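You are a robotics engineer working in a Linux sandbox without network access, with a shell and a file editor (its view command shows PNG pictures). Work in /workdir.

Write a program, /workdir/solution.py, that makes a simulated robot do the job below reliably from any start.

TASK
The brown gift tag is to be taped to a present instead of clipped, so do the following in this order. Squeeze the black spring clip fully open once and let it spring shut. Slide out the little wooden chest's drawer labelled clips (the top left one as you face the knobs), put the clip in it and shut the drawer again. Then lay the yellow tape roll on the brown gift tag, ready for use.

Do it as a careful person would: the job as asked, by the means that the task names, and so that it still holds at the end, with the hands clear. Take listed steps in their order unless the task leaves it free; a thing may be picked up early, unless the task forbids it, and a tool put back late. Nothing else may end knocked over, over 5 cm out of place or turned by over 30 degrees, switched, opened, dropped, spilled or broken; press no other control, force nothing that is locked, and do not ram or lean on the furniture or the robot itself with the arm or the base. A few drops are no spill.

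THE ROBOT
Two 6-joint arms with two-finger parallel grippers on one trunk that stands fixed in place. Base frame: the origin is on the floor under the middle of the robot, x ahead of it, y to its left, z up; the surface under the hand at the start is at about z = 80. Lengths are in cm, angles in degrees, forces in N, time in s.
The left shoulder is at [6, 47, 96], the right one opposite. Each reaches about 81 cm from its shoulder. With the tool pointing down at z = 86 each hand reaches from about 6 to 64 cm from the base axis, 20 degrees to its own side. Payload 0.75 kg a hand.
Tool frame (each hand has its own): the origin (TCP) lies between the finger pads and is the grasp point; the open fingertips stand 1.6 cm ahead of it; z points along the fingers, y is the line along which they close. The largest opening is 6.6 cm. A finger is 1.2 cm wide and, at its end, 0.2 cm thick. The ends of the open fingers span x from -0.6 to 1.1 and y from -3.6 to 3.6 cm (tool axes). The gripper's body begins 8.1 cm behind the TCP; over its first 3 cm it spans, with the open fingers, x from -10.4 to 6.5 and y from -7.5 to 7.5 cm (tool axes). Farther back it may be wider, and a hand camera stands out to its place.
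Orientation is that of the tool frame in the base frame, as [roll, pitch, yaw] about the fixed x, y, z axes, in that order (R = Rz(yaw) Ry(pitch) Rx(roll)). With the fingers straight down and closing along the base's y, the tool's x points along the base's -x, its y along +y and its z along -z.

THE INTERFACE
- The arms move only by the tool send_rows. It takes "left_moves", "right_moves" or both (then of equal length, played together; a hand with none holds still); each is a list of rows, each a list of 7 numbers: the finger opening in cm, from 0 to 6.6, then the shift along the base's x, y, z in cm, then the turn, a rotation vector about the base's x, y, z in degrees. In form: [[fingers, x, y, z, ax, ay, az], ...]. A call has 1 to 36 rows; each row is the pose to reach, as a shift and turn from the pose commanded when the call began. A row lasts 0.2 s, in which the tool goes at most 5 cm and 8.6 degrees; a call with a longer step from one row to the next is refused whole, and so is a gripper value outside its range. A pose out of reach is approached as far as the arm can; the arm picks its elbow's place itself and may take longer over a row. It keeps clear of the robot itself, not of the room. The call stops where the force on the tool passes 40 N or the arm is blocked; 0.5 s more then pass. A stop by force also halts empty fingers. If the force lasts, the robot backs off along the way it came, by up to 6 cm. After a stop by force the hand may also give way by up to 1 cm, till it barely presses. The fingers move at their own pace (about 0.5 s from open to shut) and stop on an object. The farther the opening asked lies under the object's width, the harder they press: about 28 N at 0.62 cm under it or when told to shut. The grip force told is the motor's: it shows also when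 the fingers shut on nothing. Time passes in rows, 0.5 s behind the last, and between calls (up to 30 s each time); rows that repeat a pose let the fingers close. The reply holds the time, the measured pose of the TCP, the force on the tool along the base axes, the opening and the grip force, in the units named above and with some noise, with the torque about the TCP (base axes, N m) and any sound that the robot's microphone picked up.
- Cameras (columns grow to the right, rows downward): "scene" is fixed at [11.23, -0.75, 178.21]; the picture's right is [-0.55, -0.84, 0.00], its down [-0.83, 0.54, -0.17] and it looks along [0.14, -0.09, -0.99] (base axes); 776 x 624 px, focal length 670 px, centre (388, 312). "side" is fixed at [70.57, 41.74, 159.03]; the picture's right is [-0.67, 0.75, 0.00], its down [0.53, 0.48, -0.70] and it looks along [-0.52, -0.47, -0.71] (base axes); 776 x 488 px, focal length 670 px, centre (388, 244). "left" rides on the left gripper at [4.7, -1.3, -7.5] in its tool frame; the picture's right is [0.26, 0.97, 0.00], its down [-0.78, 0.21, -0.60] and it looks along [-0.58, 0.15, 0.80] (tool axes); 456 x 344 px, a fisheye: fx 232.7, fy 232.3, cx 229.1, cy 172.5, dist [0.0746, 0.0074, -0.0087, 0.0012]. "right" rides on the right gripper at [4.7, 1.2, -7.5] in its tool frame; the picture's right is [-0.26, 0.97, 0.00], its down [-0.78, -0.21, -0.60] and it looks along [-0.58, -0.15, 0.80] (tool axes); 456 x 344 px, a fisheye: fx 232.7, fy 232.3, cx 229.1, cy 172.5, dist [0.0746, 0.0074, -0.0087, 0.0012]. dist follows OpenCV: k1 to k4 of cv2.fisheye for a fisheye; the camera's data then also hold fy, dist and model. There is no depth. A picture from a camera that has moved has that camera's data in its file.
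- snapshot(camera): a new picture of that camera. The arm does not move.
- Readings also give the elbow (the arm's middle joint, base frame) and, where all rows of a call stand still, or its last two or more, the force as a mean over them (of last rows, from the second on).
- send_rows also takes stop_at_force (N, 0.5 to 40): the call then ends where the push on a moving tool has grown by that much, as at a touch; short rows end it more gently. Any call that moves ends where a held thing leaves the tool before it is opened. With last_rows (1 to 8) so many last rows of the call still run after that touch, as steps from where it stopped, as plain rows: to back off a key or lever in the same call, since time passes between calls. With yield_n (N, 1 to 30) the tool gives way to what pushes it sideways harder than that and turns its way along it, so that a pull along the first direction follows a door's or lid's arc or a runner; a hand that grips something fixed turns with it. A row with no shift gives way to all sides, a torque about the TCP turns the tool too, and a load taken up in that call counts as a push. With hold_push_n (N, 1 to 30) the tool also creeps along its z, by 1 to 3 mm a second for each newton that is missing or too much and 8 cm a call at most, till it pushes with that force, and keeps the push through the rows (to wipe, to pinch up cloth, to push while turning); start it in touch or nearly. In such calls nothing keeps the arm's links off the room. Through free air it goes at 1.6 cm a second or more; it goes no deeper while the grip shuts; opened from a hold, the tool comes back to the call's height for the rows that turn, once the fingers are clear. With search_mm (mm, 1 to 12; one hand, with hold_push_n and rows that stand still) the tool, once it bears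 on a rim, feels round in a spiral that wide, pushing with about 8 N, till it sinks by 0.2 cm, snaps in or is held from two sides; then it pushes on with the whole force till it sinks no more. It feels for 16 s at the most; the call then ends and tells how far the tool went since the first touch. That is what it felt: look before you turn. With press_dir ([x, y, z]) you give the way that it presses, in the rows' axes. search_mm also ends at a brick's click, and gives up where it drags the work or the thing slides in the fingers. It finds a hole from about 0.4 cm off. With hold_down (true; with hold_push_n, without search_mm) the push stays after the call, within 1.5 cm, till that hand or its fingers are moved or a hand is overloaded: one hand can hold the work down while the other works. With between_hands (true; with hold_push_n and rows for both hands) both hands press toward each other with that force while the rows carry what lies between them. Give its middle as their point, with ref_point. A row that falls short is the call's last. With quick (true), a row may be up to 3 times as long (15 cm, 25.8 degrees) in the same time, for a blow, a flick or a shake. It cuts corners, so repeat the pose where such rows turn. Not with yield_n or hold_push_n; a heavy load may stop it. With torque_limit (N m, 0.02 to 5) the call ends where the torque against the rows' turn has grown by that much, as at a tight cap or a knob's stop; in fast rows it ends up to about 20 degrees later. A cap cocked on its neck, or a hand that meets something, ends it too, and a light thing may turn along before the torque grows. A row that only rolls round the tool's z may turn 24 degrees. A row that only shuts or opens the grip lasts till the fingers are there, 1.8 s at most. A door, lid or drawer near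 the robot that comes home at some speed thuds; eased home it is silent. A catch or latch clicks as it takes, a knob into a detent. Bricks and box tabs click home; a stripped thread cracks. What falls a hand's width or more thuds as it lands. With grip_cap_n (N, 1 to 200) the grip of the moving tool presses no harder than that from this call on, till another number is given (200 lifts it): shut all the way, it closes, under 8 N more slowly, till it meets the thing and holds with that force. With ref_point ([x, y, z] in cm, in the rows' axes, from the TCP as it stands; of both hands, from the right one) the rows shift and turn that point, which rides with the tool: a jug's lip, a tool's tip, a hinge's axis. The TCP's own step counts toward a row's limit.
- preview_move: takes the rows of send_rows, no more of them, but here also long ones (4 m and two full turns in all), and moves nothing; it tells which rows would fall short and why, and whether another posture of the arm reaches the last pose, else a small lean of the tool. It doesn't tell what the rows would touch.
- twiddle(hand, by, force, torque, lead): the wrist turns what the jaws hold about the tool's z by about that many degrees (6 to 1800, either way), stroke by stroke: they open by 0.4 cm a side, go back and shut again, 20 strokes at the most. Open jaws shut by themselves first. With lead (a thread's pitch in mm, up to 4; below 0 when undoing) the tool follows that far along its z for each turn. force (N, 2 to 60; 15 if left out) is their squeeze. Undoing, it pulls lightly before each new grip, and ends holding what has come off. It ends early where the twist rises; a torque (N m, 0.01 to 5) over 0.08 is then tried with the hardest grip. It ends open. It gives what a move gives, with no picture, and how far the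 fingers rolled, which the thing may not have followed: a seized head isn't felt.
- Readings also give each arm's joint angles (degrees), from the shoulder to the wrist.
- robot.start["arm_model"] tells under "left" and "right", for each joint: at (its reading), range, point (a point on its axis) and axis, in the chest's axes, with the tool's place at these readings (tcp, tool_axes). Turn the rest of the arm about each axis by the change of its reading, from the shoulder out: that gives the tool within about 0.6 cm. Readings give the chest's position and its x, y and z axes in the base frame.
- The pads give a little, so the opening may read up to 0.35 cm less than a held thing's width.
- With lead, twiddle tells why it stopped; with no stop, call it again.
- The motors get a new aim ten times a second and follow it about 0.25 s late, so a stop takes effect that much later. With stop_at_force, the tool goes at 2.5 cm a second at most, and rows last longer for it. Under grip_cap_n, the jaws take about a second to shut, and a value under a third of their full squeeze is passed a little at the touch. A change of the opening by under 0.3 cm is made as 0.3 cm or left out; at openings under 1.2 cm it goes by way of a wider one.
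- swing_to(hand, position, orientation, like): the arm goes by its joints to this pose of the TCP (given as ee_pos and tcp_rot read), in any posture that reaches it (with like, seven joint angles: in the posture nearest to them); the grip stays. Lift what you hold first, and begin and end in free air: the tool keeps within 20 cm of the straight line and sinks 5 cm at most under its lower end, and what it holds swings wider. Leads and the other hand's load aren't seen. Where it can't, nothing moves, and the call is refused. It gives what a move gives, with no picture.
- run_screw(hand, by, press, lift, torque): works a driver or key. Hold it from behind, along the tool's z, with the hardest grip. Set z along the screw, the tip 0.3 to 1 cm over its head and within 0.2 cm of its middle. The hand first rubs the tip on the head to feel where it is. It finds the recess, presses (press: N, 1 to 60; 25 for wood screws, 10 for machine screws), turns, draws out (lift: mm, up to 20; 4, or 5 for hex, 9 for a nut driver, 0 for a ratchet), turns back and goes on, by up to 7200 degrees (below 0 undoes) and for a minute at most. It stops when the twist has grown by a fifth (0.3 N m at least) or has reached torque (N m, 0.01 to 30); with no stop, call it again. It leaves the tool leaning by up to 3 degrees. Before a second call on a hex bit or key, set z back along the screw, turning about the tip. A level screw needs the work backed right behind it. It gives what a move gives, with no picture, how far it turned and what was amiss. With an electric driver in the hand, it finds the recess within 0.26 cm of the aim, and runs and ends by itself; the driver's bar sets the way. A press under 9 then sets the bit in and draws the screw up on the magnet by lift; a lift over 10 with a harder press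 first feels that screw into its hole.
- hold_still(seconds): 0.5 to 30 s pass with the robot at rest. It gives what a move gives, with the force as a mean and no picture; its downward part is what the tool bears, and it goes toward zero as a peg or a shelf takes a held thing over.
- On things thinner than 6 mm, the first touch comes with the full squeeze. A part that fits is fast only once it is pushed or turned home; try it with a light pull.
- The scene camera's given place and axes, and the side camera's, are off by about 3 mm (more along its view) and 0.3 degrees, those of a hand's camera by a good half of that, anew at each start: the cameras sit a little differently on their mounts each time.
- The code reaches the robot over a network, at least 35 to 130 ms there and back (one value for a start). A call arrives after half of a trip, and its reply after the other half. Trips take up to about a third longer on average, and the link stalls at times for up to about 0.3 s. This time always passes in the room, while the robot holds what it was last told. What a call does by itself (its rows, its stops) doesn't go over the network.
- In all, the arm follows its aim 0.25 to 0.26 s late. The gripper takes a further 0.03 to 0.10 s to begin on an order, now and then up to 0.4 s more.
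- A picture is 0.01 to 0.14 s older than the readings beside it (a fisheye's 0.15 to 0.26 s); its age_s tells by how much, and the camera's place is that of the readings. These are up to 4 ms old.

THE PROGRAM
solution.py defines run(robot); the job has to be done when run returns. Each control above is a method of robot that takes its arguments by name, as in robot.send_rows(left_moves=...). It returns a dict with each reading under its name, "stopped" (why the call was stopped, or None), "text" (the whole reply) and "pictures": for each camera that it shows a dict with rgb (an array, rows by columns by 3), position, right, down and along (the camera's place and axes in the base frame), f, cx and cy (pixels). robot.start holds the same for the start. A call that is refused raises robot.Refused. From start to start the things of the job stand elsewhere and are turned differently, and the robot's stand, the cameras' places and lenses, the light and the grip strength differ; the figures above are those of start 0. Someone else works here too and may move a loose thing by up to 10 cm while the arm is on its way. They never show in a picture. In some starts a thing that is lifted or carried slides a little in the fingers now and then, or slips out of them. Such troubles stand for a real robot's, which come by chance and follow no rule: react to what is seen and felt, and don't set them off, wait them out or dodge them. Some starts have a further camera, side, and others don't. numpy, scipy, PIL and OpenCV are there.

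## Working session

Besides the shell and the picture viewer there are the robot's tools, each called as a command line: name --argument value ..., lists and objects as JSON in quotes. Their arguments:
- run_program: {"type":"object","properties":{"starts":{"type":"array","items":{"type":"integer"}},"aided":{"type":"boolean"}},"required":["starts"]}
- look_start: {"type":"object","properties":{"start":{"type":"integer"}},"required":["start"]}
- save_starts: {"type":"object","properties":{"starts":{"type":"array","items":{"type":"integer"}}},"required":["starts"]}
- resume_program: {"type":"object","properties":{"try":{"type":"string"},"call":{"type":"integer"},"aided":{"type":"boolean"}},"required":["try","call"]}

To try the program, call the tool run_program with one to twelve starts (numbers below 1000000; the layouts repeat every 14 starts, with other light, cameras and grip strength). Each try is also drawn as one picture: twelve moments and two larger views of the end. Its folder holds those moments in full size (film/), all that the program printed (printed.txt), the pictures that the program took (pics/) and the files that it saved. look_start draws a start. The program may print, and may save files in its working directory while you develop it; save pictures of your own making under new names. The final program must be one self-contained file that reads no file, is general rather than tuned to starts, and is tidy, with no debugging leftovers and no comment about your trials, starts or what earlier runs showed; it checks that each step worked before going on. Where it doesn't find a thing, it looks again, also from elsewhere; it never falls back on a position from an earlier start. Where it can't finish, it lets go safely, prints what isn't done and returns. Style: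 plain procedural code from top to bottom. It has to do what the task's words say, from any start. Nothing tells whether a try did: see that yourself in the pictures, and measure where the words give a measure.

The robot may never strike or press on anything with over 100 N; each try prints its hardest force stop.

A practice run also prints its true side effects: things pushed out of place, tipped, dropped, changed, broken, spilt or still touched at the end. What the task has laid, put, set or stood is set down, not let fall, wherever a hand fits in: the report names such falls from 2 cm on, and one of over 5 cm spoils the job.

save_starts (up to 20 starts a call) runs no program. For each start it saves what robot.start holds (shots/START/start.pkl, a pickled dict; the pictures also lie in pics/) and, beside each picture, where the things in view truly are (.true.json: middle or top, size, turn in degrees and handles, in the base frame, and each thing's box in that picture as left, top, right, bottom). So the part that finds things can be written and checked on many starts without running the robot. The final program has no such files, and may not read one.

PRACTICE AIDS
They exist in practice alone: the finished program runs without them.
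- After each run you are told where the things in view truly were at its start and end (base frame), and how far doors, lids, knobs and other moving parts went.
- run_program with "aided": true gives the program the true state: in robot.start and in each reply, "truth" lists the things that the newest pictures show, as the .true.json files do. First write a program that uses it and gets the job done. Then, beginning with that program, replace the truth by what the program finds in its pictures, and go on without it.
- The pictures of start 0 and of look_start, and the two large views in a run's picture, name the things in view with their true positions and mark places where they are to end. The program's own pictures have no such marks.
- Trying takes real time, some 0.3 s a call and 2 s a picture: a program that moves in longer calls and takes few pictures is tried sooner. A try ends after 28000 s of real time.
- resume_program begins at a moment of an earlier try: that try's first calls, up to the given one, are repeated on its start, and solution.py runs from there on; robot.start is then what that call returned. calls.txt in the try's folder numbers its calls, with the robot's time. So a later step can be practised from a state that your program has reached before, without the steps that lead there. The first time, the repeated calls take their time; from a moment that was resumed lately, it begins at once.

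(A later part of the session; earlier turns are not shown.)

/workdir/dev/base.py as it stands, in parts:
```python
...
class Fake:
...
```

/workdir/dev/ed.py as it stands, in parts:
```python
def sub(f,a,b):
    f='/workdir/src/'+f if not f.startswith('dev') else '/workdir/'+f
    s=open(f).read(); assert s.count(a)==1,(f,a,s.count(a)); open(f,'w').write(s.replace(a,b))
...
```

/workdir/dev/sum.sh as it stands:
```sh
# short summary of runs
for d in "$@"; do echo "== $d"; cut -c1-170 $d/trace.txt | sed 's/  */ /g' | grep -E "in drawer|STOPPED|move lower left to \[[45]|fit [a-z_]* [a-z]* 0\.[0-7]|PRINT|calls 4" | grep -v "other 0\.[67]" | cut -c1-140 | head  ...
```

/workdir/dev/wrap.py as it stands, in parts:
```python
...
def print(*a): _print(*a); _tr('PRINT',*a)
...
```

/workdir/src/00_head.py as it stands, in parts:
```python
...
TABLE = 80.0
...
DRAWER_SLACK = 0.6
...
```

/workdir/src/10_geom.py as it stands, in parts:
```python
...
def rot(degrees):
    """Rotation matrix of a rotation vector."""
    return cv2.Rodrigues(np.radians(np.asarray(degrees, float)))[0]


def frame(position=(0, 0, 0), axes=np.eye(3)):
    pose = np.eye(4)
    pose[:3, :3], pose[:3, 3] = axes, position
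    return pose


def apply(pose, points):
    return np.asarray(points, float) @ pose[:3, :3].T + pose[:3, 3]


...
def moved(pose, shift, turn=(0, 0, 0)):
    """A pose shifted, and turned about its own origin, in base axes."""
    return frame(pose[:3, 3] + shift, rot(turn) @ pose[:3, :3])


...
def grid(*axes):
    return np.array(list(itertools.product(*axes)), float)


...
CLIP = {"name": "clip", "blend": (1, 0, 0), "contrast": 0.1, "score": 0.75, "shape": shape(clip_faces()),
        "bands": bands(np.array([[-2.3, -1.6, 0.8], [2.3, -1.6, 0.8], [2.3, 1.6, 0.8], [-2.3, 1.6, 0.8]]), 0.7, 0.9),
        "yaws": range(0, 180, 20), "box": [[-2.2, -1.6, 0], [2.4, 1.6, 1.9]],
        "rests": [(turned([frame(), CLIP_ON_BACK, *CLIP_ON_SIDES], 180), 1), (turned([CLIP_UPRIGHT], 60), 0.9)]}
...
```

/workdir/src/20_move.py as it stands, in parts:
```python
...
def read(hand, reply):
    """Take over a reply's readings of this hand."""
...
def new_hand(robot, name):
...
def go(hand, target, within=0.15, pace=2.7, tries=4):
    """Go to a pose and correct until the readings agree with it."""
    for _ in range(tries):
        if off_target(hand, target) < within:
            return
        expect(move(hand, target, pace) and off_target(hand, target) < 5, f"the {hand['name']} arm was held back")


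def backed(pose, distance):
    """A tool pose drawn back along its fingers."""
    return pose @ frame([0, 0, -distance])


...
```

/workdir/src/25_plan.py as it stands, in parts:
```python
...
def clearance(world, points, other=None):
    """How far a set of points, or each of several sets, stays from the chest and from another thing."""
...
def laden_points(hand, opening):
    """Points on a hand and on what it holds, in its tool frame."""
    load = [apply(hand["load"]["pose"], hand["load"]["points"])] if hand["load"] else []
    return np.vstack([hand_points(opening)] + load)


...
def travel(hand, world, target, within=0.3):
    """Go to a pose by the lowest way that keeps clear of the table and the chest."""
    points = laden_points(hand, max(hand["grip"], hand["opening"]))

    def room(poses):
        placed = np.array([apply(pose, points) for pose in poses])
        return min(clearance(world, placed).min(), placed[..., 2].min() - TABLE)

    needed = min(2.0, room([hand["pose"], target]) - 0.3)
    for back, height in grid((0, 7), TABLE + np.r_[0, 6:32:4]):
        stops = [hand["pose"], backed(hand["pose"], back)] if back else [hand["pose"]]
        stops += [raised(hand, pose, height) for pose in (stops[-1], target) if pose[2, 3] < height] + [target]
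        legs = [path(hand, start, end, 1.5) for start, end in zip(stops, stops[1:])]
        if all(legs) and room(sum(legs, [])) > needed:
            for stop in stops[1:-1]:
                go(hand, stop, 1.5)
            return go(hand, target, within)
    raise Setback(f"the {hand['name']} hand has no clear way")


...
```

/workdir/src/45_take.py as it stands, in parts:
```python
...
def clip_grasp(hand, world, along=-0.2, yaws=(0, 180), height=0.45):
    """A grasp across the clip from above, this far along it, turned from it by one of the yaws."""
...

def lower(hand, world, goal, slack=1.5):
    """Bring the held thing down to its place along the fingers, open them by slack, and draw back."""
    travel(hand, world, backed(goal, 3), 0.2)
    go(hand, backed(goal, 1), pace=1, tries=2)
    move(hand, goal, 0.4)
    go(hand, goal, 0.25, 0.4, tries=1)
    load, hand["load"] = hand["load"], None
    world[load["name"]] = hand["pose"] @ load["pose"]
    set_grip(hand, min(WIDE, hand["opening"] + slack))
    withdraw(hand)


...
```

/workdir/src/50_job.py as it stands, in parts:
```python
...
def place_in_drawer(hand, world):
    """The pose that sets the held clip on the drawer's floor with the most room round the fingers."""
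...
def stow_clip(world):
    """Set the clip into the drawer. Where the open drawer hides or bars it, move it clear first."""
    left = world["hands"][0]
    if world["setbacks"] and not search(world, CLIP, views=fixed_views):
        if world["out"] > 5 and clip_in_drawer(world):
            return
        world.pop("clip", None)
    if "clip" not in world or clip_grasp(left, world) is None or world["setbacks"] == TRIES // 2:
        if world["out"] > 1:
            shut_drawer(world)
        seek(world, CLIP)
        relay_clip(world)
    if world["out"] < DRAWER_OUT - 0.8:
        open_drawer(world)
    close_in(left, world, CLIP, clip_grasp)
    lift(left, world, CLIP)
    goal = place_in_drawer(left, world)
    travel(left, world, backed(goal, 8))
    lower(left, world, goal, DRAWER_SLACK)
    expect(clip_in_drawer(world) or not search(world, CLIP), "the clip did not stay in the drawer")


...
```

View /workdir/runs/020_start104/film.png

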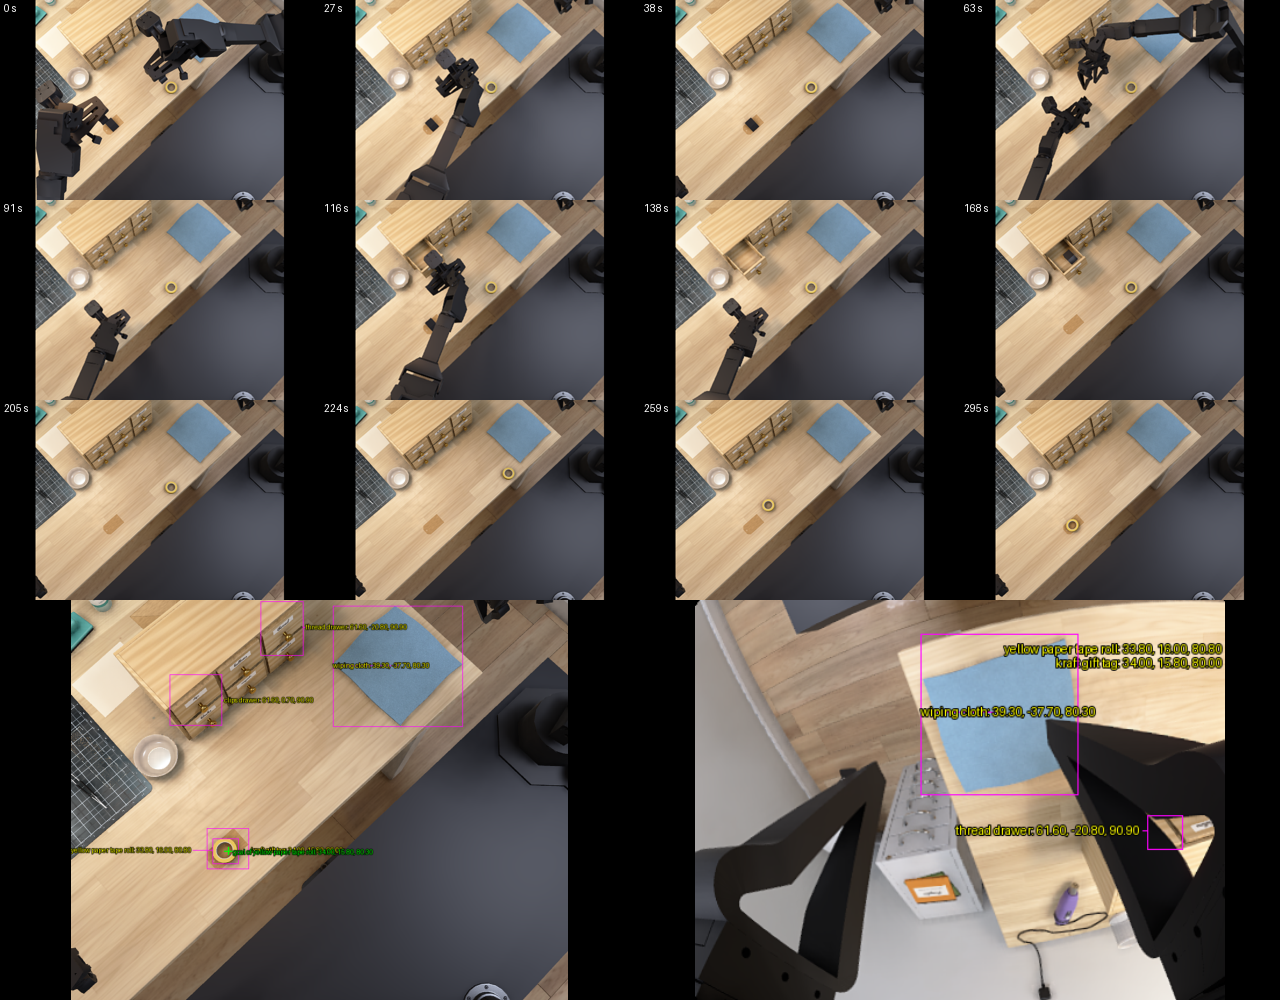

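```bash
cd /workdir && N=14 sh dev/sum.sh runs/020_*; grep -n -B12 -A14 "cannot get at" runs/020_start104/trace.txt | cut -c1-170 | sed 's/  */ /g'
```

```text
== runs/020_start100
 22 fit squeeze_clip clip 0.64 [ 34.16 21.26 82.43 -70.89 66.63 66.61]
 25 fit squeeze_clip clip 0.76 [34.95 20.84 82.27 -0.99 90.17 -3.17]
 75 fit stow_clip clip 0.78 [35.17 21.11 82.44 0.73 90.23 -0.47]
 77 fit stow_clip clip 0.75 [34.24 21.15 82.36 -0.32 90.15 -2.57]
 81 in drawer [52.63 4.89 91.52] [ 0.26 -0.17 -0.95] room 0.3887483115802314
 89 move lower left to [52.63 4.89 91.52] miss [-0.04 0.08 0.24 -0.21 -0.11 -0.34] F [-8.6, 6.6, 1.7]
 94 fit stow_clip clip 0.48 [ 52.61 4.78 91.42 -118.45 5.04 123.21]
152 PRINT The job is done.
== runs/020_start101
 22 fit squeeze_clip clip 0.48 [ 30.28 19.41 82.45 -87.99 56.62 88.73]
 25 fit squeeze_clip clip 0.74 [ 29.76 20.8 82.16 -126.32 -2.39 126.71]
 74 fit stow_clip clip 0.72 [ 29.98 20.82 82.07 -126.91 1.43 127.37]
 76 fit stow_clip clip 0.76 [28.69 20.85 82.47 -0.24 90.19 -2.02]
 80 in drawer [47.09 4.9 91.32] [ 0.17 -0.04 -0.98] room 0.5918652103937774
 86 move lower left to [47.09 4.9 91.32] miss [-0.02 -0.06 -0.06 -0.02 0.06 0.16] F [3.2, -6.1, 6.8]
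 92 fit stow_clip clip 0.63 [ 46.59 4.67 91.48 78.62 60.77 -78.84]
150 PRINT The job is done.
== runs/020_start102
 22 fit squeeze_clip clip 0.71 [ 29.94 20.64 82.43 -117.5 6.52 122.63]
 25 fit squeeze_clip clip 0.76 [28.92 21.35 82.39 -0.37 90.28 -0.01]
 27 fit squeeze_clip clip 0.75 [28.19 21.46 82.34 -0.81 90.13 -0.59]
 42 fit squeeze_clip clip 0.79 [ 30.25 10.31 85.26 -47.7 -1.58 -0.5 ]
 75 fit stow_clip clip 0.73 [ 29.44 21.39 82.13 126.96 -0.78 -127.54]
 77 fit stow_clip clip 0.75 [28.14 21.47 82.45 -0.64 90.19 -1.51]
 81 in drawer [46.66 6.39 91.43] [ 0.11 -0.06 -0.99] room 0.7177884915487495
 88 move lower left to [46.66 6.39 91.43] miss [ 0.05 -0.05 -0.05 -0.1 0.04 0.06] F [8.1, -9.5, 6.9]
135 PRINT The job is done.
== runs/020_start103
 22 fit squeeze_clip clip 0.56 [ 34.07 20.75 82.49 -77.1 63.78 72.21]
 25 fit squeeze_clip clip 0.75 [34.49 21.3 82.28 -0.32 90.14 -0.07]
 41 fit squeeze_clip clip 0.78 [ 35.79 6.07 85.28 -44.55 -0.13 0.39]
 73 fit stow_clip clip 0.67 [ 35.32 21.37 81.85 126.16 -0.64 -126.97]
 75 fit stow_clip clip 0.75 [33.92 21.37 82.48 -0.74 90.21 -1.07]
 79 in drawer [51.79 5.29 91.56] [ 0.23 -0.15 -0.96] room 0.45835310635913384
 87 move lower left to [51.79 5.29 91.56] miss [ 0.17 -0.01 -0.19 -0.26 -0.14 0.21] F [-16.5, 15.4, -3.5]
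 92 fit stow_clip clip 0.43 [ 51.75 4.83 91.4 70.44 68.29 -66.45]
134 PRINT The job is done.
== runs/020_start104
 25 fit squeeze_clip clip 0.67 [ 35.05 16.12 81.81 126.15 0.19 -126.87]
 74 fit stow_clip clip 0.70 [ 34.95 16.16 82.05 126.78 -1.97 -127.45]
 76 fit stow_clip clip 0.76 [33.69 16.19 82.46 -0.42 90.22 -2.05]
 80 in drawer [52.01 -0.28 91.73] [ 0.26 -0.33 -0.91] room 0.005056268922356999
 87 move lower left to [52.01 -0.28 91.73] miss [-0.04 0.1 -0.05 0.06 -0.26 0.03] F [-21.9, 23.9, -2.1]
118 PRINT While laying the tape on the tag: the left hand cannot get at the tape.
161 PRINT The job is done.
== runs/020_start105
 22 fit squeeze_clip clip 0.74 [ 30.95 26.64 82.38 -119.45 -1.02 124.17]
 25 fit squeeze_clip clip 0.76 [29.04 25.54 82.47 3.08 90.2 3.45]
 27 fit squeeze_clip clip 0.76 [28.26 25.67 82.36 -0.28 90.16 -2.73]
 77 fit stow_clip clip 0.77 [29.42 25.73 82.42 0.82 90.2 -1.75]
 79 fit stow_clip clip 0.76 [28.55 25.79 82.42 0.06 90.2 -4.1 ]
 84 in drawer [46.73 10.8 91.35] [ 0.17 0.04 -0.98] room 0.6347213227686034
 91 move lower left to [46.73 10.8 91.35] miss [-0.04 0.18 0.07 -0.12 -0.28 -0.11] F [1.7, -2.2, 5.8]
126 go close_in left to [42.71 -2.64 82.99] calls 4 miss [ 0.04 0.1 -0.08 0.34 -0.02 0.02]
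141 PRINT The job is done.
== runs/020_start106
 22 fit squeeze_clip clip 0.51 [ 29.52 25.33 82.36 -67.05 68.4 64.43]
 24 fit squeeze_clip clip 0.76 [29.48 26.47 82.33 -1.23 90.31 -2.05]
 72 fit stow_clip clip 0.73 [ 30.18 26.66 81.94 -127.07 -0.96 127.41]
 74 fit stow_clip clip 0.75 [28.9 26.66 82.36 -1.06 90.13 -1.61]
 78 in drawer [47.54 10.82 91.29] [ 0.17 -0.04 -0.98] room 0.6067219892011537
 84 move lower left to [47.54 10.82 91.29] miss [-0. 0.08 -0.07 0.08 0.44 0.2 ] F [-2.1, 1.3, 4.8]
 90 fit stow_clip clip 0.52 [ 42.03 15.4 91.44 -22.55 87.92 23.09]
129 PRINT The job is done.
125-110 fit shut_drawer own 1.00 [54.79 0.91 91.23 0.01 -0.26 0.23]
126-110 drawer out -0.08 [54.7 0.91 91.23]
127-111 go travel left to [ 28. 42. 108.] calls 1 miss [ 0.06 0.18 1.21 -1.02 -1.65 -0.2 ]
128-111 go travel right to [ 28. -42. 108.] calls 0 miss [ 0.39 -0.28 1.58 0.31 -1.61 -0.69]
129-112 fit lay_tape tape 0.95 [ 29.77 -11.4 79.91 -0.52 -1.21 -53.49]
130-112 go travel left to [ 28. 42. 108.] calls 0 miss [ 0.06 0.18 1.21 -1.02 -1.65 -0.2 ]
131-112 go travel right to [ 28. -42. 108.] calls 0 miss [ 0.39 -0.28 1.58 0.31 -1.61 -0.69]
132-113 fit lay_tape tag 1.00 [34.72 16.09 80.09 -0.06 -0.13 89.79]
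133-115 go travel left to [28.19 -8.66 90.62] calls 2 miss [-0. -0.12 0.11 0.1 0.05 -0.12]
134-116 fit lay_tape tape 0.97 [ 29.46 -11.63 79.92 -0.64 -1.3 -55.63]
135-117 go travel left to [ 28.9 -10.67 84.99] calls 1 miss [-0.04 0.17 -0.23 -0.02 0.05 -0.16]
136-118 fit lay_tape tape 1.00 [ 29.2 -18.73 79.75 -1.3 -0.86 -68.12]
137:118 PRINT While laying the tape on the tag: the left hand cannot get at the tape.
138-119 go travel left to [ 28. 42. 108.] calls 1 miss [ 0.49 0.23 1.47 -0.1 -1.4 0.51]
139-119 go travel right to [ 28. -42. 108.] calls 0 miss [ 0.39 -0.28 1.58 0.31 -1.61 -0.69]
140-120 fit lay_tape tape 0.95 [ 29.2 -20.75 79.88 -0.49 -1.07 -65.24]
141-120 go travel left to [ 28. 42. 108.] calls 0 miss [ 0.49 0.23 1.47 -0.1 -1.4 0.51]
142-120 go travel right to [ 28. -42. 108.] calls 0 miss [ 0.39 -0.28 1.58 0.31 -1.61 -0.69]
143-121 fit lay_tape tag 1.00 [34.72 16.09 80.09 -0.03 -0.11 89.79]
144-121 go travel left to [ 28. 42. 108.] calls 0 miss [ 0.49 0.23 1.47 -0.1 -1.4 0.51]
145-123 go travel right to [ 27.21 -21.9 90.8 ] calls 2 miss [-0.12 -0.12 -0.14 -0.05 -0.11 0.03]
146-124 fit lay_tape tape 0.96 [ 28.9 -20.87 79.9 0.37 -1.84 23. ]
147-125 go travel right to [ 28.25 -21.25 85.03] calls 1 miss [ 0.02 0.11 0.28 -0.03 0.1 0.09]
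148-126 fit lay_tape tape 0.95 [ 28.9 -20.9 79.9 0.12 -1.91 22.26]
149-127 go close_in right to [ 28.7 -21.02 83.1 ] calls 1 miss [-0.11 -0.1 -0.1 0.07 0.09 0.15]
150-128 move close_in right to [ 28.92 -20.89 82.13] miss [-0.17 -0.14 -0.19 -0.28 0.36 -0.08] F [-8.5, -8.5, 5.3]
151-129 grip lift right 0 14 -> 4.56 12.5 []
```

```bash
cd /workdir && for r in 109 111; do echo == $r; grep -B7 -A6 "no clear way" runs/021_start$r/trace.txt | cut -c1-170 | sed 's/  */ /g' | grep -v "28. 42. 108\|28. -42. 108"; done
```

```text
== 109
 79 move close_in left to [28.81 16.21 82.17] miss [-0.06 -0.06 0.03 -0.2 0.03 -0.41] F [2.4, -4.6, 5.2]
 80 grip lift left 0 14 -> 3.15 13.9 []
 81 move lift left to [28.12 16.27 86.1 ] miss [-0.23 -0.07 -0.1 0.14 0.67 0.07] F [-0.9, 2.3, -10.4]
 81 in drawer [46.78 0.03 91.63] [ 0.23 -0.15 -0.96] room 0.5554331991720636
 82 go travel left to [ 27.89 16.2 102. ] calls 1 miss [-0.01 -0.19 0.15 0.04 -0.64 0.14]
 83 go travel left to [ 43.79 2.59 102. ] calls 1 miss [ 0.46 0.19 -0.98 0.12 0.83 -0.03]
 84 go travel left to [44.96 1.21 99.33] calls 1 miss [-0.2 0.2 -0.12 0.2 0.3 -0.05]
 84 PRINT While putting the clip into the drawer: the left hand has no clear way.
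 85 go travel left to [ 43.59 2.78 102. ] calls 1 miss [ 0.13 -0.19 0.21 -0.4 -0.41 0.08]
 86 go travel left to [ 28.3 16.27 102. ] calls 1 miss [ 0.35 -0.42 1.02 -0.49 -0.93 -0.24]
 88 go travel left to [28.3 16.27 85.11] calls 2 miss [-0.02 0.15 -0.14 0.24 0.11 0.05]
 89 go lower left to [28.65 16.26 83.14] calls 1 miss [-0.01 -0.07 0.05 -0.12 -0.05 -0.06]
 90 move lower left to [28.83 16.26 82.16] miss [-0.11 -0.09 -0.03 -0.09 -0.21 -0.01] F [1.2, -3.9, 6.8]
 90 go lower left to [28.83 16.26 82.16] calls 0 miss [-0.11 -0.09 -0.03 -0.09 -0.21 -0.01]
--
102 move close_in left to [28.7 16.16 82.16] miss [-0.08 0.13 -0.15 0.3 0.1 -0.13] F [-1.2, 0.5, 5.5]
103 grip lift left 0 14 -> 3.15 14.4 []
104 move lift left to [28.09 16.26 85.91] miss [-0.14 0.14 0. 0.12 0.58 -0.03] F [-0.9, 2.8, -9.7]
104 in drawer [46.78 0.03 91.46] [ 0.23 -0.15 -0.96] room 0.40168520169445987
105 go travel left to [ 27.95 16.4 102. ] calls 1 miss [ 0.07 -0.24 0.15 -0.08 -0.33 0. ]
106 go travel left to [ 43.79 2.59 102. ] calls 1 miss [-0.02 -0. -0.88 0.43 0.76 0.26]
107 go travel left to [44.96 1.21 99.16] calls 1 miss [-0.1 0.22 -0.18 0.39 0.25 0.01]
107 PRINT While putting the clip into the drawer: the left hand has no clear way.
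108 go travel left to [ 43.69 2.8 102. ] calls 1 miss [ 0.16 -0.16 -0.04 -0.26 -0.24 -0.1 ]
109 go travel left to [ 28.27 16.26 102. ] calls 1 miss [ 0.34 -0.33 1.22 -0.79 -0.82 -0.22]
111 go travel left to [28.27 16.26 84.92] calls 2 miss [-0.15 0.06 -0.19 0.04 0.12 -0.29]
112 go lower left to [28.62 16.25 82.95] calls 1 miss [-0.03 -0.08 0.03 -0.33 -0.04 -0.39]
113 move lower left to [28.79 16.25 81.97] miss [ 0.05 0.07 -0.02 0.1 -0.11 0.12] F [1.8, -4.8, 6.8]
113 go lower left to [28.79 16.25 81.97] calls 0 miss [ 0.05 0.07 -0.02 0.1 -0.11 0.12]
== 111
 82 move close_in left to [34.25 21.15 82.23] miss [ 0.08 0.02 -0.06 0.21 0.03 0.29] F [-9.6, 7.1, 3.3]
 83 grip lift left 0 14 -> 3.16 12.5 []
 84 move lift left to [33.83 21.08 86.14] miss [-0.07 0.1 -0.06 0.3 0.27 -0.07] F [-0.6, 1.9, -9.7]
 84 in drawer [51.99 4.86 91.72] [ 0.23 -0.15 -0.96] room 0.5872392540968365
 85 go travel left to [ 33.76 21.18 102. ] calls 1 miss [-0.02 -0.17 0.07 -0.04 -0.23 0.24]
 86 go travel left to [ 48.84 7.28 102. ] calls 1 miss [-0.13 0.17 -0.6 -0. 0.6 -0.12]
 87 go travel left to [50.17 6.05 99.42] calls 1 miss [-0.1 0.22 -0.11 0.49 0.25 -0.14]
 87 PRINT While putting the clip into the drawer: the left hand has no clear way.
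 87 go travel left to [ 48.75 7.49 102. ] calls 0 miss [ 1.32 -1.22 -2.69 -0. 0. -0. ]
 88 go travel left to [ 34. 21.07 102. ] calls 1 miss [ 0.69 -0.73 1.17 -0.84 -0.98 -0.13]
 90 go travel left to [34. 21.07 85.16] calls 2 miss [ 0.01 0.1 0.01 0.25 0.12 -0.05]
 91 go lower left to [34.35 21.07 83.19] calls 1 miss [-0.05 -0.07 0.18 0.03 -0.17 0.08]
 92 move lower left to [34.53 21.06 82.2 ] miss [-0.01 -0.06 -0.03 -0.11 -0.09 -0.02] F [1.8, -2.4, 6.4]
 92 go lower left to [34.53 21.06 82.2 ] calls 0 miss [-0.01 -0.06 -0.03 -0.11 -0.09 -0.02]
--
105 move close_in left to [34.33 21.02 82.23] miss [ 0.18 0.04 0.18 -0.04 -0.16 -0.29] F [-0.9, 0.1, 5.5]
106 grip lift left 0 14 -> 3.16 12.7 []
107 move lift left to [33.92 21.16 86.28] miss [-0.13 -0.08 -0.15 -0.3 0.22 -0.08] F [1.1, -0.8, -10.3]
107 in drawer [52.19 4.86 91.88] [ 0.23 -0.15 -0.96] room 0.6625359651135366
108 go travel left to [ 33.8 21.08 102. ] calls 1 miss [ 0. -0.06 0.32 0.28 -0.05 0.32]
109 go travel left to [ 49.04 7.27 102. ] calls 1 miss [ 0.2 -0.06 -1.11 0.33 0.4 0.1 ]
110 go travel left to [50.37 6.04 99.58] calls 1 miss [-0.17 0.15 0.02 0.07 0.18 -0.2 ]
110 PRINT While putting the clip into the drawer: the left hand has no clear way.
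110 go travel left to [ 48.87 7.42 102. ] calls 0 miss [ 1.33 -1.22 -2.4 -0. -0. -0. ]
111 go travel left to [ 34.1 21.15 102. ] calls 1 miss [ 0.42 -0.54 1.2 -0.64 -0.78 -0.1 ]
113 go travel left to [34.1 21.15 85.3 ] calls 2 miss [-0.01 -0.06 -0.16 -0.28 0.06 0.35]
114 go lower left to [34.46 21.13 83.33] calls 1 miss [-0. 0. 0.04 0.04 -0.15 -0.13]
115 move lower left to [34.64 21.12 82.35] miss [ 0.06 0.09 -0. 0.12 0.09 0.02] F [-3.3, 2.4, 6.8]
115 go lower left to [34.64 21.12 82.35] calls 0 miss [ 0.06 0.09 -0. 0.12 0.09 0.02]
--
127 move close_in left to [34.56 21.25 82.21] miss [ 0.13 -0.02 0.04 -0.19 -0.34 0.22] F [2.1, -2.7, 6.0]
128 grip lift left 0 14 -> 3.16 12.7 []
129 move lift left to [34. 21.41 85.95] miss [-0.13 -0.11 -0.08 0.09 0.18 -0.21] F [-0.3, 1.4, -10.4]
129 in drawer [51.99 4.86 91.52] [ 0.23 -0.15 -0.96] room 0.40597205794399704
130 go travel left to [ 33.87 21.3 102. ] calls 1 miss [-0.12 -0.09 0.29 -0.34 0.18 -0.17]
131 go travel left to [ 48.84 7.28 102. ] calls 1 miss [ 0.36 0.27 -0.95 0.03 0.62 -0.22]
132 go travel left to [50.17 6.05 99.22] calls 1 miss [-0.3 0.16 -0.19 0.47 0.23 0.19]
132 PRINT While putting the clip into the drawer: the left hand has no clear way.
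133 go travel left to [ 48.55 7.43 102. ] calls 1 miss [ 0.21 -0.26 -0.01 -0.3 -0.22 0.16]
134 go travel left to [ 34.18 21.4 102. ] calls 1 miss [ 0.26 -0.41 1.23 -0.29 -0.64 -0.42]
137 go travel left to [34.18 21.4 84.97] calls 3 miss [ 0.18 -0.1 -0.04 -0.07 -0.16 0.08]
139 go lower left to [34.55 21.39 83. ] calls 2 miss [-0.04 0.12 -0.12 0.05 -0.04 -0.24]
140 move lower left to [34.73 21.39 82.02] miss [ 0.15 -0.16 0. -0.09 -0. -0.01] F [-7.4, 5.5, 5.1]
140 go lower left to [34.73 21.39 82.02] calls 0 miss [ 0.15 -0.16 0. -0.09 -0. -0.01]
```

View /workdir/runs/021_start111/film.png

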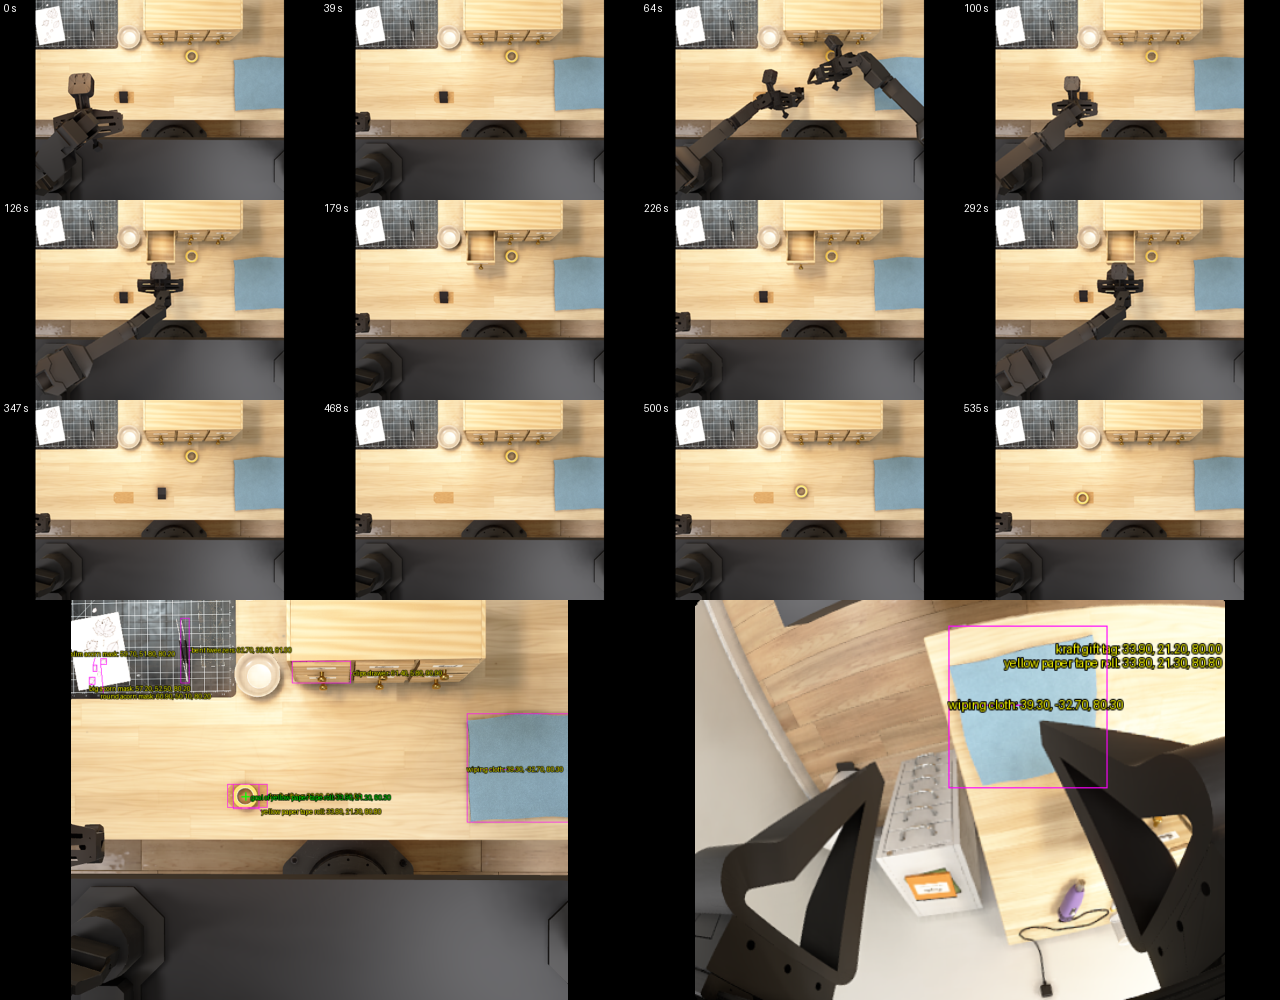

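```bash
cd /workdir && cat dev/t_place.py; cat dev/ed.py; cat dev/base.py | head -40; grep -h "in drawer" runs/02*/trace.txt | sed 's/  */ /g'; grep -h "drawer out" runs/021_start109/trace.txt | head -4;  grep -h "fit stow_clip clip" runs/021_start109/trace.txt | head -4
```

```text
exec(open('/workdir/dev/base.py').read())
r=Fake('runs/009_start20'); h=new_hand(r,'left'); h['opening']=3.17; print(len(hand_points(4)))
for kx,ky in ((54.5,.8),(55,0),(49.5,.8),(54.5,5.8),(49.5,5.8),(54.5,10.8),(49.5,10.8)):
    w={'chest':frame([kx,ky,91.2]),'out':10.1,'clip':frame([34,16,80])}; h['load']=None
    g=clip_grasp(h,w,-.2,(0,180)); h['load']={'pose':inv(g)@w['clip'],'points':CLIP['shape']['points'][::8],'taken':g}
    t=time.time(); p=place_in_drawer(h,w); P=laden_points(h,3.77)
    print(kx,ky,p[:3,3]-w['chest'][:3,3],p[:3,2],p[:3,1],'room',np.array([clearance(w,apply(backed(p,b),P)) for b in (0,1,2,4,6,8)]),'elbow %.0f'%posture(h,p)[2],'%.1fs'%(time.time()-t))
def sub(f,a,b):
    f='/workdir/src/'+f if not f.startswith('dev') else '/workdir/'+f
    s=open(f).read(); assert s.count(a)==1,(f,a,s.count(a)); open(f,'w').write(s.replace(a,b))
def cut(f,a,b,new):
    f='/workdir/src/'+f
    s=open(f).read(); i=s.index(a); j=s.index(b,i) if b else len(s); open(f,'w').write(s[:i]+new+s[j:])
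import glob,pickle,sys,os,time
for f in sorted(glob.glob('/workdir/src/*.py')): exec(compile(open(f).read(),f,'exec'))
from scipy.optimize import least_squares
np.set_printoptions(precision=2,suppress=True,linewidth=170)
class Fake:
    def __init__(s,run):
        s.run=run; s.log=pickle.load(open(run+'/log.pkl','rb')); s.start=s.reply(0); s.k=0
    def file(s,k,c):
        if k==0: return f'{s.run}/pics/000_{c}.png'
        fs=[f for f in sorted(glob.glob(f'{s.run}/pics/*_{c}.png'),key=lambda f:int(os.path.basename(f).split('_')[0])) if '/000_' not in f]
        ks=s.shots(c); return fs[len(fs)-len(ks)+ks.index(k)]
    def reply(s,k):
        r=dict(s.log[k][2]); r['pictures']={c:dict(p,rgb=cv2.imread(s.file(k,c))[:,:,::-1].copy()) for c,p in r.get('pictures',{}).items() if os.path.exists(s.file(k,c))}
        return r
    def snapshot(s,camera): return s.reply(s.k)
    def last(s,k):
        while 'left_ee_pos' not in s.log[k][2]: k-=1
        return s.log[k][2]
    def shots(s,cam): return [k for k,l in enumerate(s.log) if l[0]=='snapshot' and l[1]['camera']==cam]
    def truth(s,k=0): return {t['name']:t for t in s.log[k][2]['truth']}
def draw(view,items,zoom=2,gamma=1):
    im=cv2.resize((255*(view['rgb'][:,:,::-1]/255.)**gamma).astype(np.uint8),None,fx=zoom,fy=zoom,interpolation=cv2.INTER_CUBIC)
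    c=cv2.findContours(cv2.resize(view['hidden'].astype(np.uint8),None,fx=zoom,fy=zoom),cv2.RETR_LIST,cv2.CHAIN_APPROX_NONE)[0]
    cv2.drawContours(im,c,-1,(255,0,0),1)
    for faces,pose in items:
        try: p=outline(view,faces,pose)[0]
        except Exception as e: continue
        for u in (project(view,apply(pose,p))+.5)*zoom-.5: cv2.circle(im,tuple(np.int32(np.round(u))),1 if zoom>1 else 0,(0,0,255),-1)
    return im
def mont(ims,n,out='/workdir/dev/v.png'):
    h=max(i.shape[0] for i in ims); w=max(i.shape[1] for i in ims)
    ims=[np.pad(i,((0,h-i.shape[0]),(0,w-i.shape[1]),(0,0))) for i in ims]
    while len(ims)%n: ims.append(ims[0]*0)
    cv2.imwrite(out,np.vstack([np.hstack(ims[i:i+n]) for i in range(0,len(ims),n)]))
def scatter(pts,xr,yr,w=250,h=230):
    im=np.full((h,w,3),255,np.uint8); f=lambda x,y:(int((x-xr[0])/(xr[1]-xr[0])*w),int(h-(y-yr[0])/(yr[1]-yr[0])*h))
    for y in range(int(np.ceil(yr[0])),int(yr[1])+1): cv2.line(im,f(xr[0],y),f(xr[1],y),(0,0,0) if y==0 else (210,210,210))
    for x in range(int(np.ceil(xr[0])),int(xr[1])+1): cv2.line(im,f(x,yr[0]),f(x,yr[1]),(0,0,0) if x==0 else (210,210,210))
    C=[(0,0,255),(0,160,0),(255,0,0),(200,200,0),(255,0,255),(0,0,0)]
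    for x,y,c in pts: cv2.circle(im,f(x,y),2,C[c%6],-1)
 81 in drawer [52.63 4.89 91.52] [ 0.26 -0.17 -0.95] room 0.3887483115802314
 80 in drawer [47.09 4.9 91.32] [ 0.17 -0.04 -0.98] room 0.5918652103937774
 81 in drawer [46.66 6.39 91.43] [ 0.11 -0.06 -0.99] room 0.7177884915487495
 79 in drawer [51.79 5.29 91.56] [ 0.23 -0.15 -0.96] room 0.45835310635913384
 80 in drawer [52.01 -0.28 91.73] [ 0.26 -0.33 -0.91] room 0.005056268922356999
 84 in drawer [46.73 10.8 91.35] [ 0.17 0.04 -0.98] room 0.6347213227686034
 78 in drawer [47.54 10.82 91.29] [ 0.17 -0.04 -0.98] room 0.6067219892011537
 80 in drawer [52.34 10.16 91.19] [ 0.17 -0.04 -0.98] room 0.539792397775827
 80 in drawer [47.17 5.39 91.23] [ 0.17 -0.04 -0.98] room 0.5577894775424216
 81 in drawer [46.78 0.03 91.63] [ 0.23 -0.15 -0.96] room 0.5554331991720636
104 in drawer [46.78 0.03 91.46] [ 0.23 -0.15 -0.96] room 0.40168520169445987
127 in drawer [47.08 0.3 91.52] [ 0.15 -0.23 -0.96] room 0.5150705634975294
 86 in drawer [52.06 5.9 91.58] [ 0.34 0. -0.94] room 0.41714226530083387
 84 in drawer [51.99 4.86 91.72] [ 0.23 -0.15 -0.96] room 0.5872392540968365
107 in drawer [52.19 4.86 91.88] [ 0.23 -0.15 -0.96] room 0.6625359651135366
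129 in drawer [51.99 4.86 91.52] [ 0.23 -0.15 -0.96] room 0.40597205794399704
218 in drawer [52.96 5.83 91.72] [ 0.23 -0.15 -0.96] room 0.5770825308629705
 83 in drawer [46.95 0.46 91.59] [ 0.23 -0.15 -0.96] room 0.5544790410851362
 86 in drawer [47.11 6.07 91.41] [ 0.11 -0.06 -0.99] room 0.689736740392176
 57 drawer out -0.05 [49.59  1.03 91.18]
 59 drawer out -0.11 [49.56  1.06 91.17]
 71 drawer out 10.11 [49.57  0.95 91.14]
141 drawer out 10.15 [49.56  0.93 91.14]
 74 fit stow_clip clip 1.00 [28.89 16.19 79.94 -0.57 -0.14 -0.17]
 74 fit stow_clip clip 0.72 [  29.91   16.22   81.89  126.78   -0.86 -127.05]
 76 fit stow_clip clip 1.00 [28.88 16.21 79.97 -0.06 -0.08  0.08]
 76 fit stow_clip clip 0.75 [28.7  16.27 82.42 -1.38 90.16 -2.34]
```

```bash
cd /workdir && cat > dev/t_place.py <<'E'
exec(open('/workdir/dev/base.py').read())
r=Fake('runs/021_start109'); h=new_hand(r,'left'); h['opening']=3.15
rng=np.random.default_rng(0)
for kx,ky in ((54.5,.8),(55,0),(49.5,.8),(54.5,5.8),(49.5,5.8),(54.5,10.8),(49.5,10.8)):
  for rep in range(3):
    w={'chest':frame([kx,ky,91.2]),'out':rng.uniform(9.5,10.4),'clip':frame([kx-20.5,ky+15.2,80],rot([0,0,(0,0,180)[rep]]))}; h['load']=None
    g=clip_grasp(h,w); h['load']={'pose':inv(moved(g,rng.normal(0,.15,3)))@w['clip'],'points':CLIP['shape']['points'][::8],'taken':g}
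    t=time.time(); p=place_in_drawer(h,w); P=laden_points(h,3.75); Q=apply(h['load']['pose'],h['load']['points'])
    print(kx,ky,'%.1f'%w['out'],p[:3,3]-w['chest'][:3,3],p[:3,2],'room',np.array([clearance(w,apply(backed(p,b),P)) for b in (0,1,2,3,4,5,6,7,8)]),'%.1fs'%(time.time()-t))
E
python dev/t_place.py
```

```text
54.5 0.8 10.1 [-3.1  -1.47  0.73] [ 0.17 -0.42 -0.89] room [0.18 0.4  0.77 1.13 1.26 1.12 1.48 1.64 1.69] 6.4s
54.5 0.8 10.2 [-3.   -0.88  0.89] [ 0.34 -0.24 -0.91] room [0.26 0.23 0.62 1.12 1.19 0.87 1.18 1.07 1.07] 5.7s
54.5 0.8 10.0 [-3.06 -1.47  0.8 ] [ 0.17 -0.42 -0.89] room [0.24 0.44 0.82 0.96 1.22 1.52 1.48 1.91 2.6 ] 6.5s
55 0 10.3 [-2.94 -1.83  0.87] [ 0.25 -0.41 -0.88] room [0.11 0.46 0.9  1.29 1.13 1.12 1.53 1.33 1.6 ] 7.0s
55 0 10.3 [-2.65 -0.41  0.97] [ 0.33 -0.28 -0.9 ] room [-0.02  0.31  0.72  1.08  1.25  1.    1.42  1.17  1.3 ] 6.1s
55 0 9.5 [-2.54 -1.27  0.84] [ 0.26 -0.41 -0.88] room [-0.03  0.24  0.43  0.42  0.65  0.8   0.61  1.19  2.03] 6.6s
49.5 0.8 10.1 [-2.77 -0.9   0.42] [ 0.23 -0.15 -0.96] room [0.5  0.92 1.33 1.37 1.14 1.14 1.58 1.45 1.85] 6.7s
49.5 0.8 10.1 [-2.8  -0.9   0.53] [ 0.23 -0.15 -0.96] room [0.59 0.97 1.35 1.4  1.17 1.16 1.61 1.47 1.87] 5.6s
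49.5 0.8 9.6 [-2.93 -1.2   0.56] [ 0.21 -0.23 -0.95] room [0.46 0.5  0.29 0.54 0.78 0.69 1.31 2.   2.67] 6.0s
54.5 5.8 9.9 [-2.51 -0.9   0.75] [ 0.23 -0.15 -0.96] room [0.69 1.04 1.38 1.5  1.28 1.25 1.72 1.57 1.94] 5.8s
54.5 5.8 10.0 [-2.55 -0.9   0.66] [ 0.23 -0.15 -0.96] room [0.65 1.02 1.36 1.28 1.05 1.07 1.49 1.36 1.8 ] 5.6s
54.5 5.8 9.9 [-2.47 -0.9   0.66] [ 0.23 -0.15 -0.96] room [0.65 1.02 1.03 0.89 1.46 1.27 1.55 2.27 3.06] 5.8s
49.5 5.8 9.6 [-2.06 -0.64  0.11] [ 0.17 -0.04 -0.98] room [0.58 0.87 1.22 1.43 1.27 1.24 1.81 1.72 2.06] 6.2s
49.5 5.8 10.3 [-2.54  0.17  0.48] [ 0.11 -0.06 -0.99] room [0.82 1.13 1.46 1.8  1.71 1.85 2.4  2.43 2.83] 5.3s
49.5 5.8 9.9 [-2.17 -0.13  0.56] [ 0.13 -0.14 -0.98] room [0.78 1.09 1.4  1.49 2.04 2.01 2.4  3.03 3.39] 6.1s
54.5 10.8 9.9 [-2.4  -0.64  0.21] [ 0.17 -0.04 -0.98] room [0.6  0.91 1.24 1.59 1.52 1.46 1.95 1.96 2.25] 5.9s
54.5 10.8 9.8 [-2.35 -0.64  0.49] [ 0.17 -0.04 -0.98] room [0.68 0.99 1.34 1.51 1.34 1.31 1.85 1.79 2.12] 5.2s
54.5 10.8 9.8 [-2.13 -0.13  0.77] [ 0.13 -0.14 -0.98] room [0.87 1.2  1.53 1.86 2.14 2.27 2.39 2.54 2.93] 5.6s
49.5 10.8 9.9 [-2.31 -0.46  0.09] [ 0.08 -0.02 -1.  ] room [0.65 1.02 1.36 1.7  1.73 1.83 2.   2.47 2.86] 5.8s
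49.5 10.8 10.4 [-2.57  0.17  0.7 ] [ 0.11 -0.06 -0.99] room [0.89 1.22 1.55 1.84 1.74 1.88 2.42 2.46 2.86] 5.1s
49.5 10.8 10.0 [-2.35 -0.46  0.29] [ 0.08 -0.02 -1.  ] room [0.73 1.09 1.42 1.75 2.09 2.39 2.61 2.7  2.89] 6.6s
```

```bash
cd /workdir && grep -A14 "grip slide_drawer left 0 20" runs/021_start111/trace.txt | tail -16 | cut -c1-170 | sed 's/  */ /g'; for r in runs/02*; do echo $r $(grep "move slide_drawer" $r/trace.txt | tail -1 | sed 's/  */ /g' | cut -d' ' -f5-) $(grep "drawer out" $r/trace.txt | tail -3 | awk '{print $4}'); done
```

```text
--
241 grip slide_drawer left 0 20 -> 1.46 17.9 []
242 move slide_drawer left to [50.65 6.73 91.62] miss [-0.03 0.05 0. 0.1 0.1 0.05] F [-13.7, 14.3, 2.9]
243 move slide_drawer left to [54.15 6.76 91.62] miss [ 0.17 0.09 -0. 0.1 -0.06 -0.03] F [-15.0, 16.5, 1.9]
244 move slide_drawer left to [55.65 6.78 91.62] miss [-0.03 0.1 -0.07 -0.02 0.31 -0.02] F [-13.6, 13.8, 1.4]
245 grip slide_drawer left 3.8 200 -> 3.81 0.1 []
246 go withdraw left to [50.72 6.84 96.56] calls 1 miss [-0.26 -0.39 -0.05 -0.26 -0.11 -0.58]
247 grip withdraw left 6.6 200 -> 6.6 0.0 []
248 fit shut_drawer other 0.99 [55.79 6.83 91.23 0.12 0.05 0.68]
248 fit shut_drawer own 1.00 [55.66 6.81 91.23 0.13 0.04 0.66]
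248 drawer out 0.13 [55.79 6.82 91.23]
249 go travel left to [ 28. 42. 108.] calls 1 miss [ 0.18 -0.21 1.31 -1.52 -1.04 -0.49]
249 go travel right to [ 28. -42. 108.] calls 0 miss [-0.16 0.08 0.82 0.43 -1.35 -0.08]
250 fit lay_tape tape 0.97 [ 50.48 -6.1 80. -0.39 -1.39 -28.59]
250 go travel left to [ 28. 42. 108.] calls 0 miss [ 0.18 -0.21 1.31 -1.52 -1.04 -0.49]
250 go travel right to [ 28. -42. 108.] calls 0 miss [-0.16 0.08 0.82 0.43 -1.35 -0.08]
runs/020_start100 to [55.18 5.58 91.74] miss [ 0.02 0.17 -0.1 0.2 0.14 0.02] F [-17.6, 21.3, 1.0] 10.21 10.17 -0.02
runs/020_start101 to [49.82 5.38 91.94] miss [-0.18 0.04 -0.19 0.05 0.33 -0.03] F [-16.3, 17.9, 3.8] 9.92 10.15 -0.08
runs/020_start102 to [49.27 6.23 91.88] miss [ 0. -0.05 -0.08 -0.18 0.28 -0.18] F [-12.2, 15.6, 1.0] 10.43 10.53 -0.03
runs/020_start103 to [55.1 6.16 91.87] miss [-0.23 0.1 -0.07 -0.08 0.54 0.27] F [-15.1, 17.3, 3.9] 10.42 10.55 -0.10
runs/020_start104 to [54.66 0.9 91.91] miss [-0.14 0.04 0.02 -0.12 0. -0.01] F [-16.5, 19.8, 2.6] 9.85 9.94 -0.08
runs/020_start105 to [49.32 10.14 91.73] miss [-0.01 0.1 -0.16 0.32 0.38 0.37] F [-18.2, 21.2, 2.0] 10.11 10.22 -0.07
runs/020_start106 to [50.03 11.31 91.95] miss [-0.14 0.21 -0.05 -0.04 0.12 0.19] F [-17.0, 18.8, 4.8] 9.86 9.94 -0.01
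runs/021_start107 to [54.94 10.71 91.84] miss [-0.03 0.09 -0.16 0.04 -0.04 0.2 ] F [-14.6, 15.5, 2.6] 9.86 9.98 -0.03
runs/021_start108 to [49.51 5.94 91.84] miss [-0.17 -0.01 0.02 -0.06 -0.11 -0.11] F [-21.0, 22.7, 4.4] 9.95 9.96 0.02
runs/021_start109 to [49.47 0.93 91.76] miss [-0.23 0.05 0.01 0.26 0.17 0.28] F [-19.3, 27.4, 4.1] 10.15 10.19 -0.02
runs/021_start110 to [54.78 5.86 91.99] miss [-0.3 0.08 -0.03 0.04 0.37 0.04] F [-21.1, 21.2, 5.1] 10.06 10.04 0.02
runs/021_start111 to [55.65 6.78 91.62] miss [-0.03 0.1 -0.07 -0.02 0.31 -0.02] F [-13.6, 13.8, 1.4] 10.07 10.07 0.13
runs/021_start112 to [49.99 1.3 91.81] miss [-0.17 0.1 -0.08 -0.23 0.15 0.34] F [-16.6, 23.3, 2.8] 10.05 10.27 0.01
runs/021_start113 to [49.35 5.83 91.92] miss [-0.29 0.05 -0.01 -0.02 0.35 0.24] F [-21.2, 25.9, 5.3] 10.32 10.39 -0.06
```

```bash
cd /workdir && python - <<'E'
exec(open('dev/ed.py').read())
sub('25_plan.py','''    needed = min(2.0, room([hand["pose"], target]) - 0.3)
    for back, height in grid((0, 7), TABLE + np.r_[0, 6:32:4]):''','''    at_ends = room([hand["pose"], target])
    for margin, back, height in grid((2, 0.5), (0, 7), TABLE + np.r_[0, 6:32:4]):''')
sub('25_plan.py','room(sum(legs, [])) > needed:','room(sum(legs, [])) > min(margin, at_ends - 0.3):')
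sub('45_take.py','''def lower(hand, world, goal, slack=1.5):
    """Bring the held thing down to its place along the fingers, open them by slack, and draw back."""
    travel(hand, world, backed(goal, 3), 0.2)
''','''def lower(hand, world, goal, back=3, slack=1.5):
    """Bring the held thing to its place along the fingers from this far back, open them by slack, and leave."""
    travel(hand, world, backed(goal, back))
    go(hand, backed(goal, 3), 0.2)
''')
sub('50_job.py','''    goal = place_in_drawer(left, world)
    travel(left, world, backed(goal, 8))
    lower(left, world, goal, DRAWER_SLACK)
''','''    lower(left, world, place_in_drawer(left, world), 8, DRAWER_SLACK)
''')
E
sh dev/build.sh; awk 'length>120{print FILENAME": "FNR": "length}' src/*.py
```

```text
1214 solution.py
```

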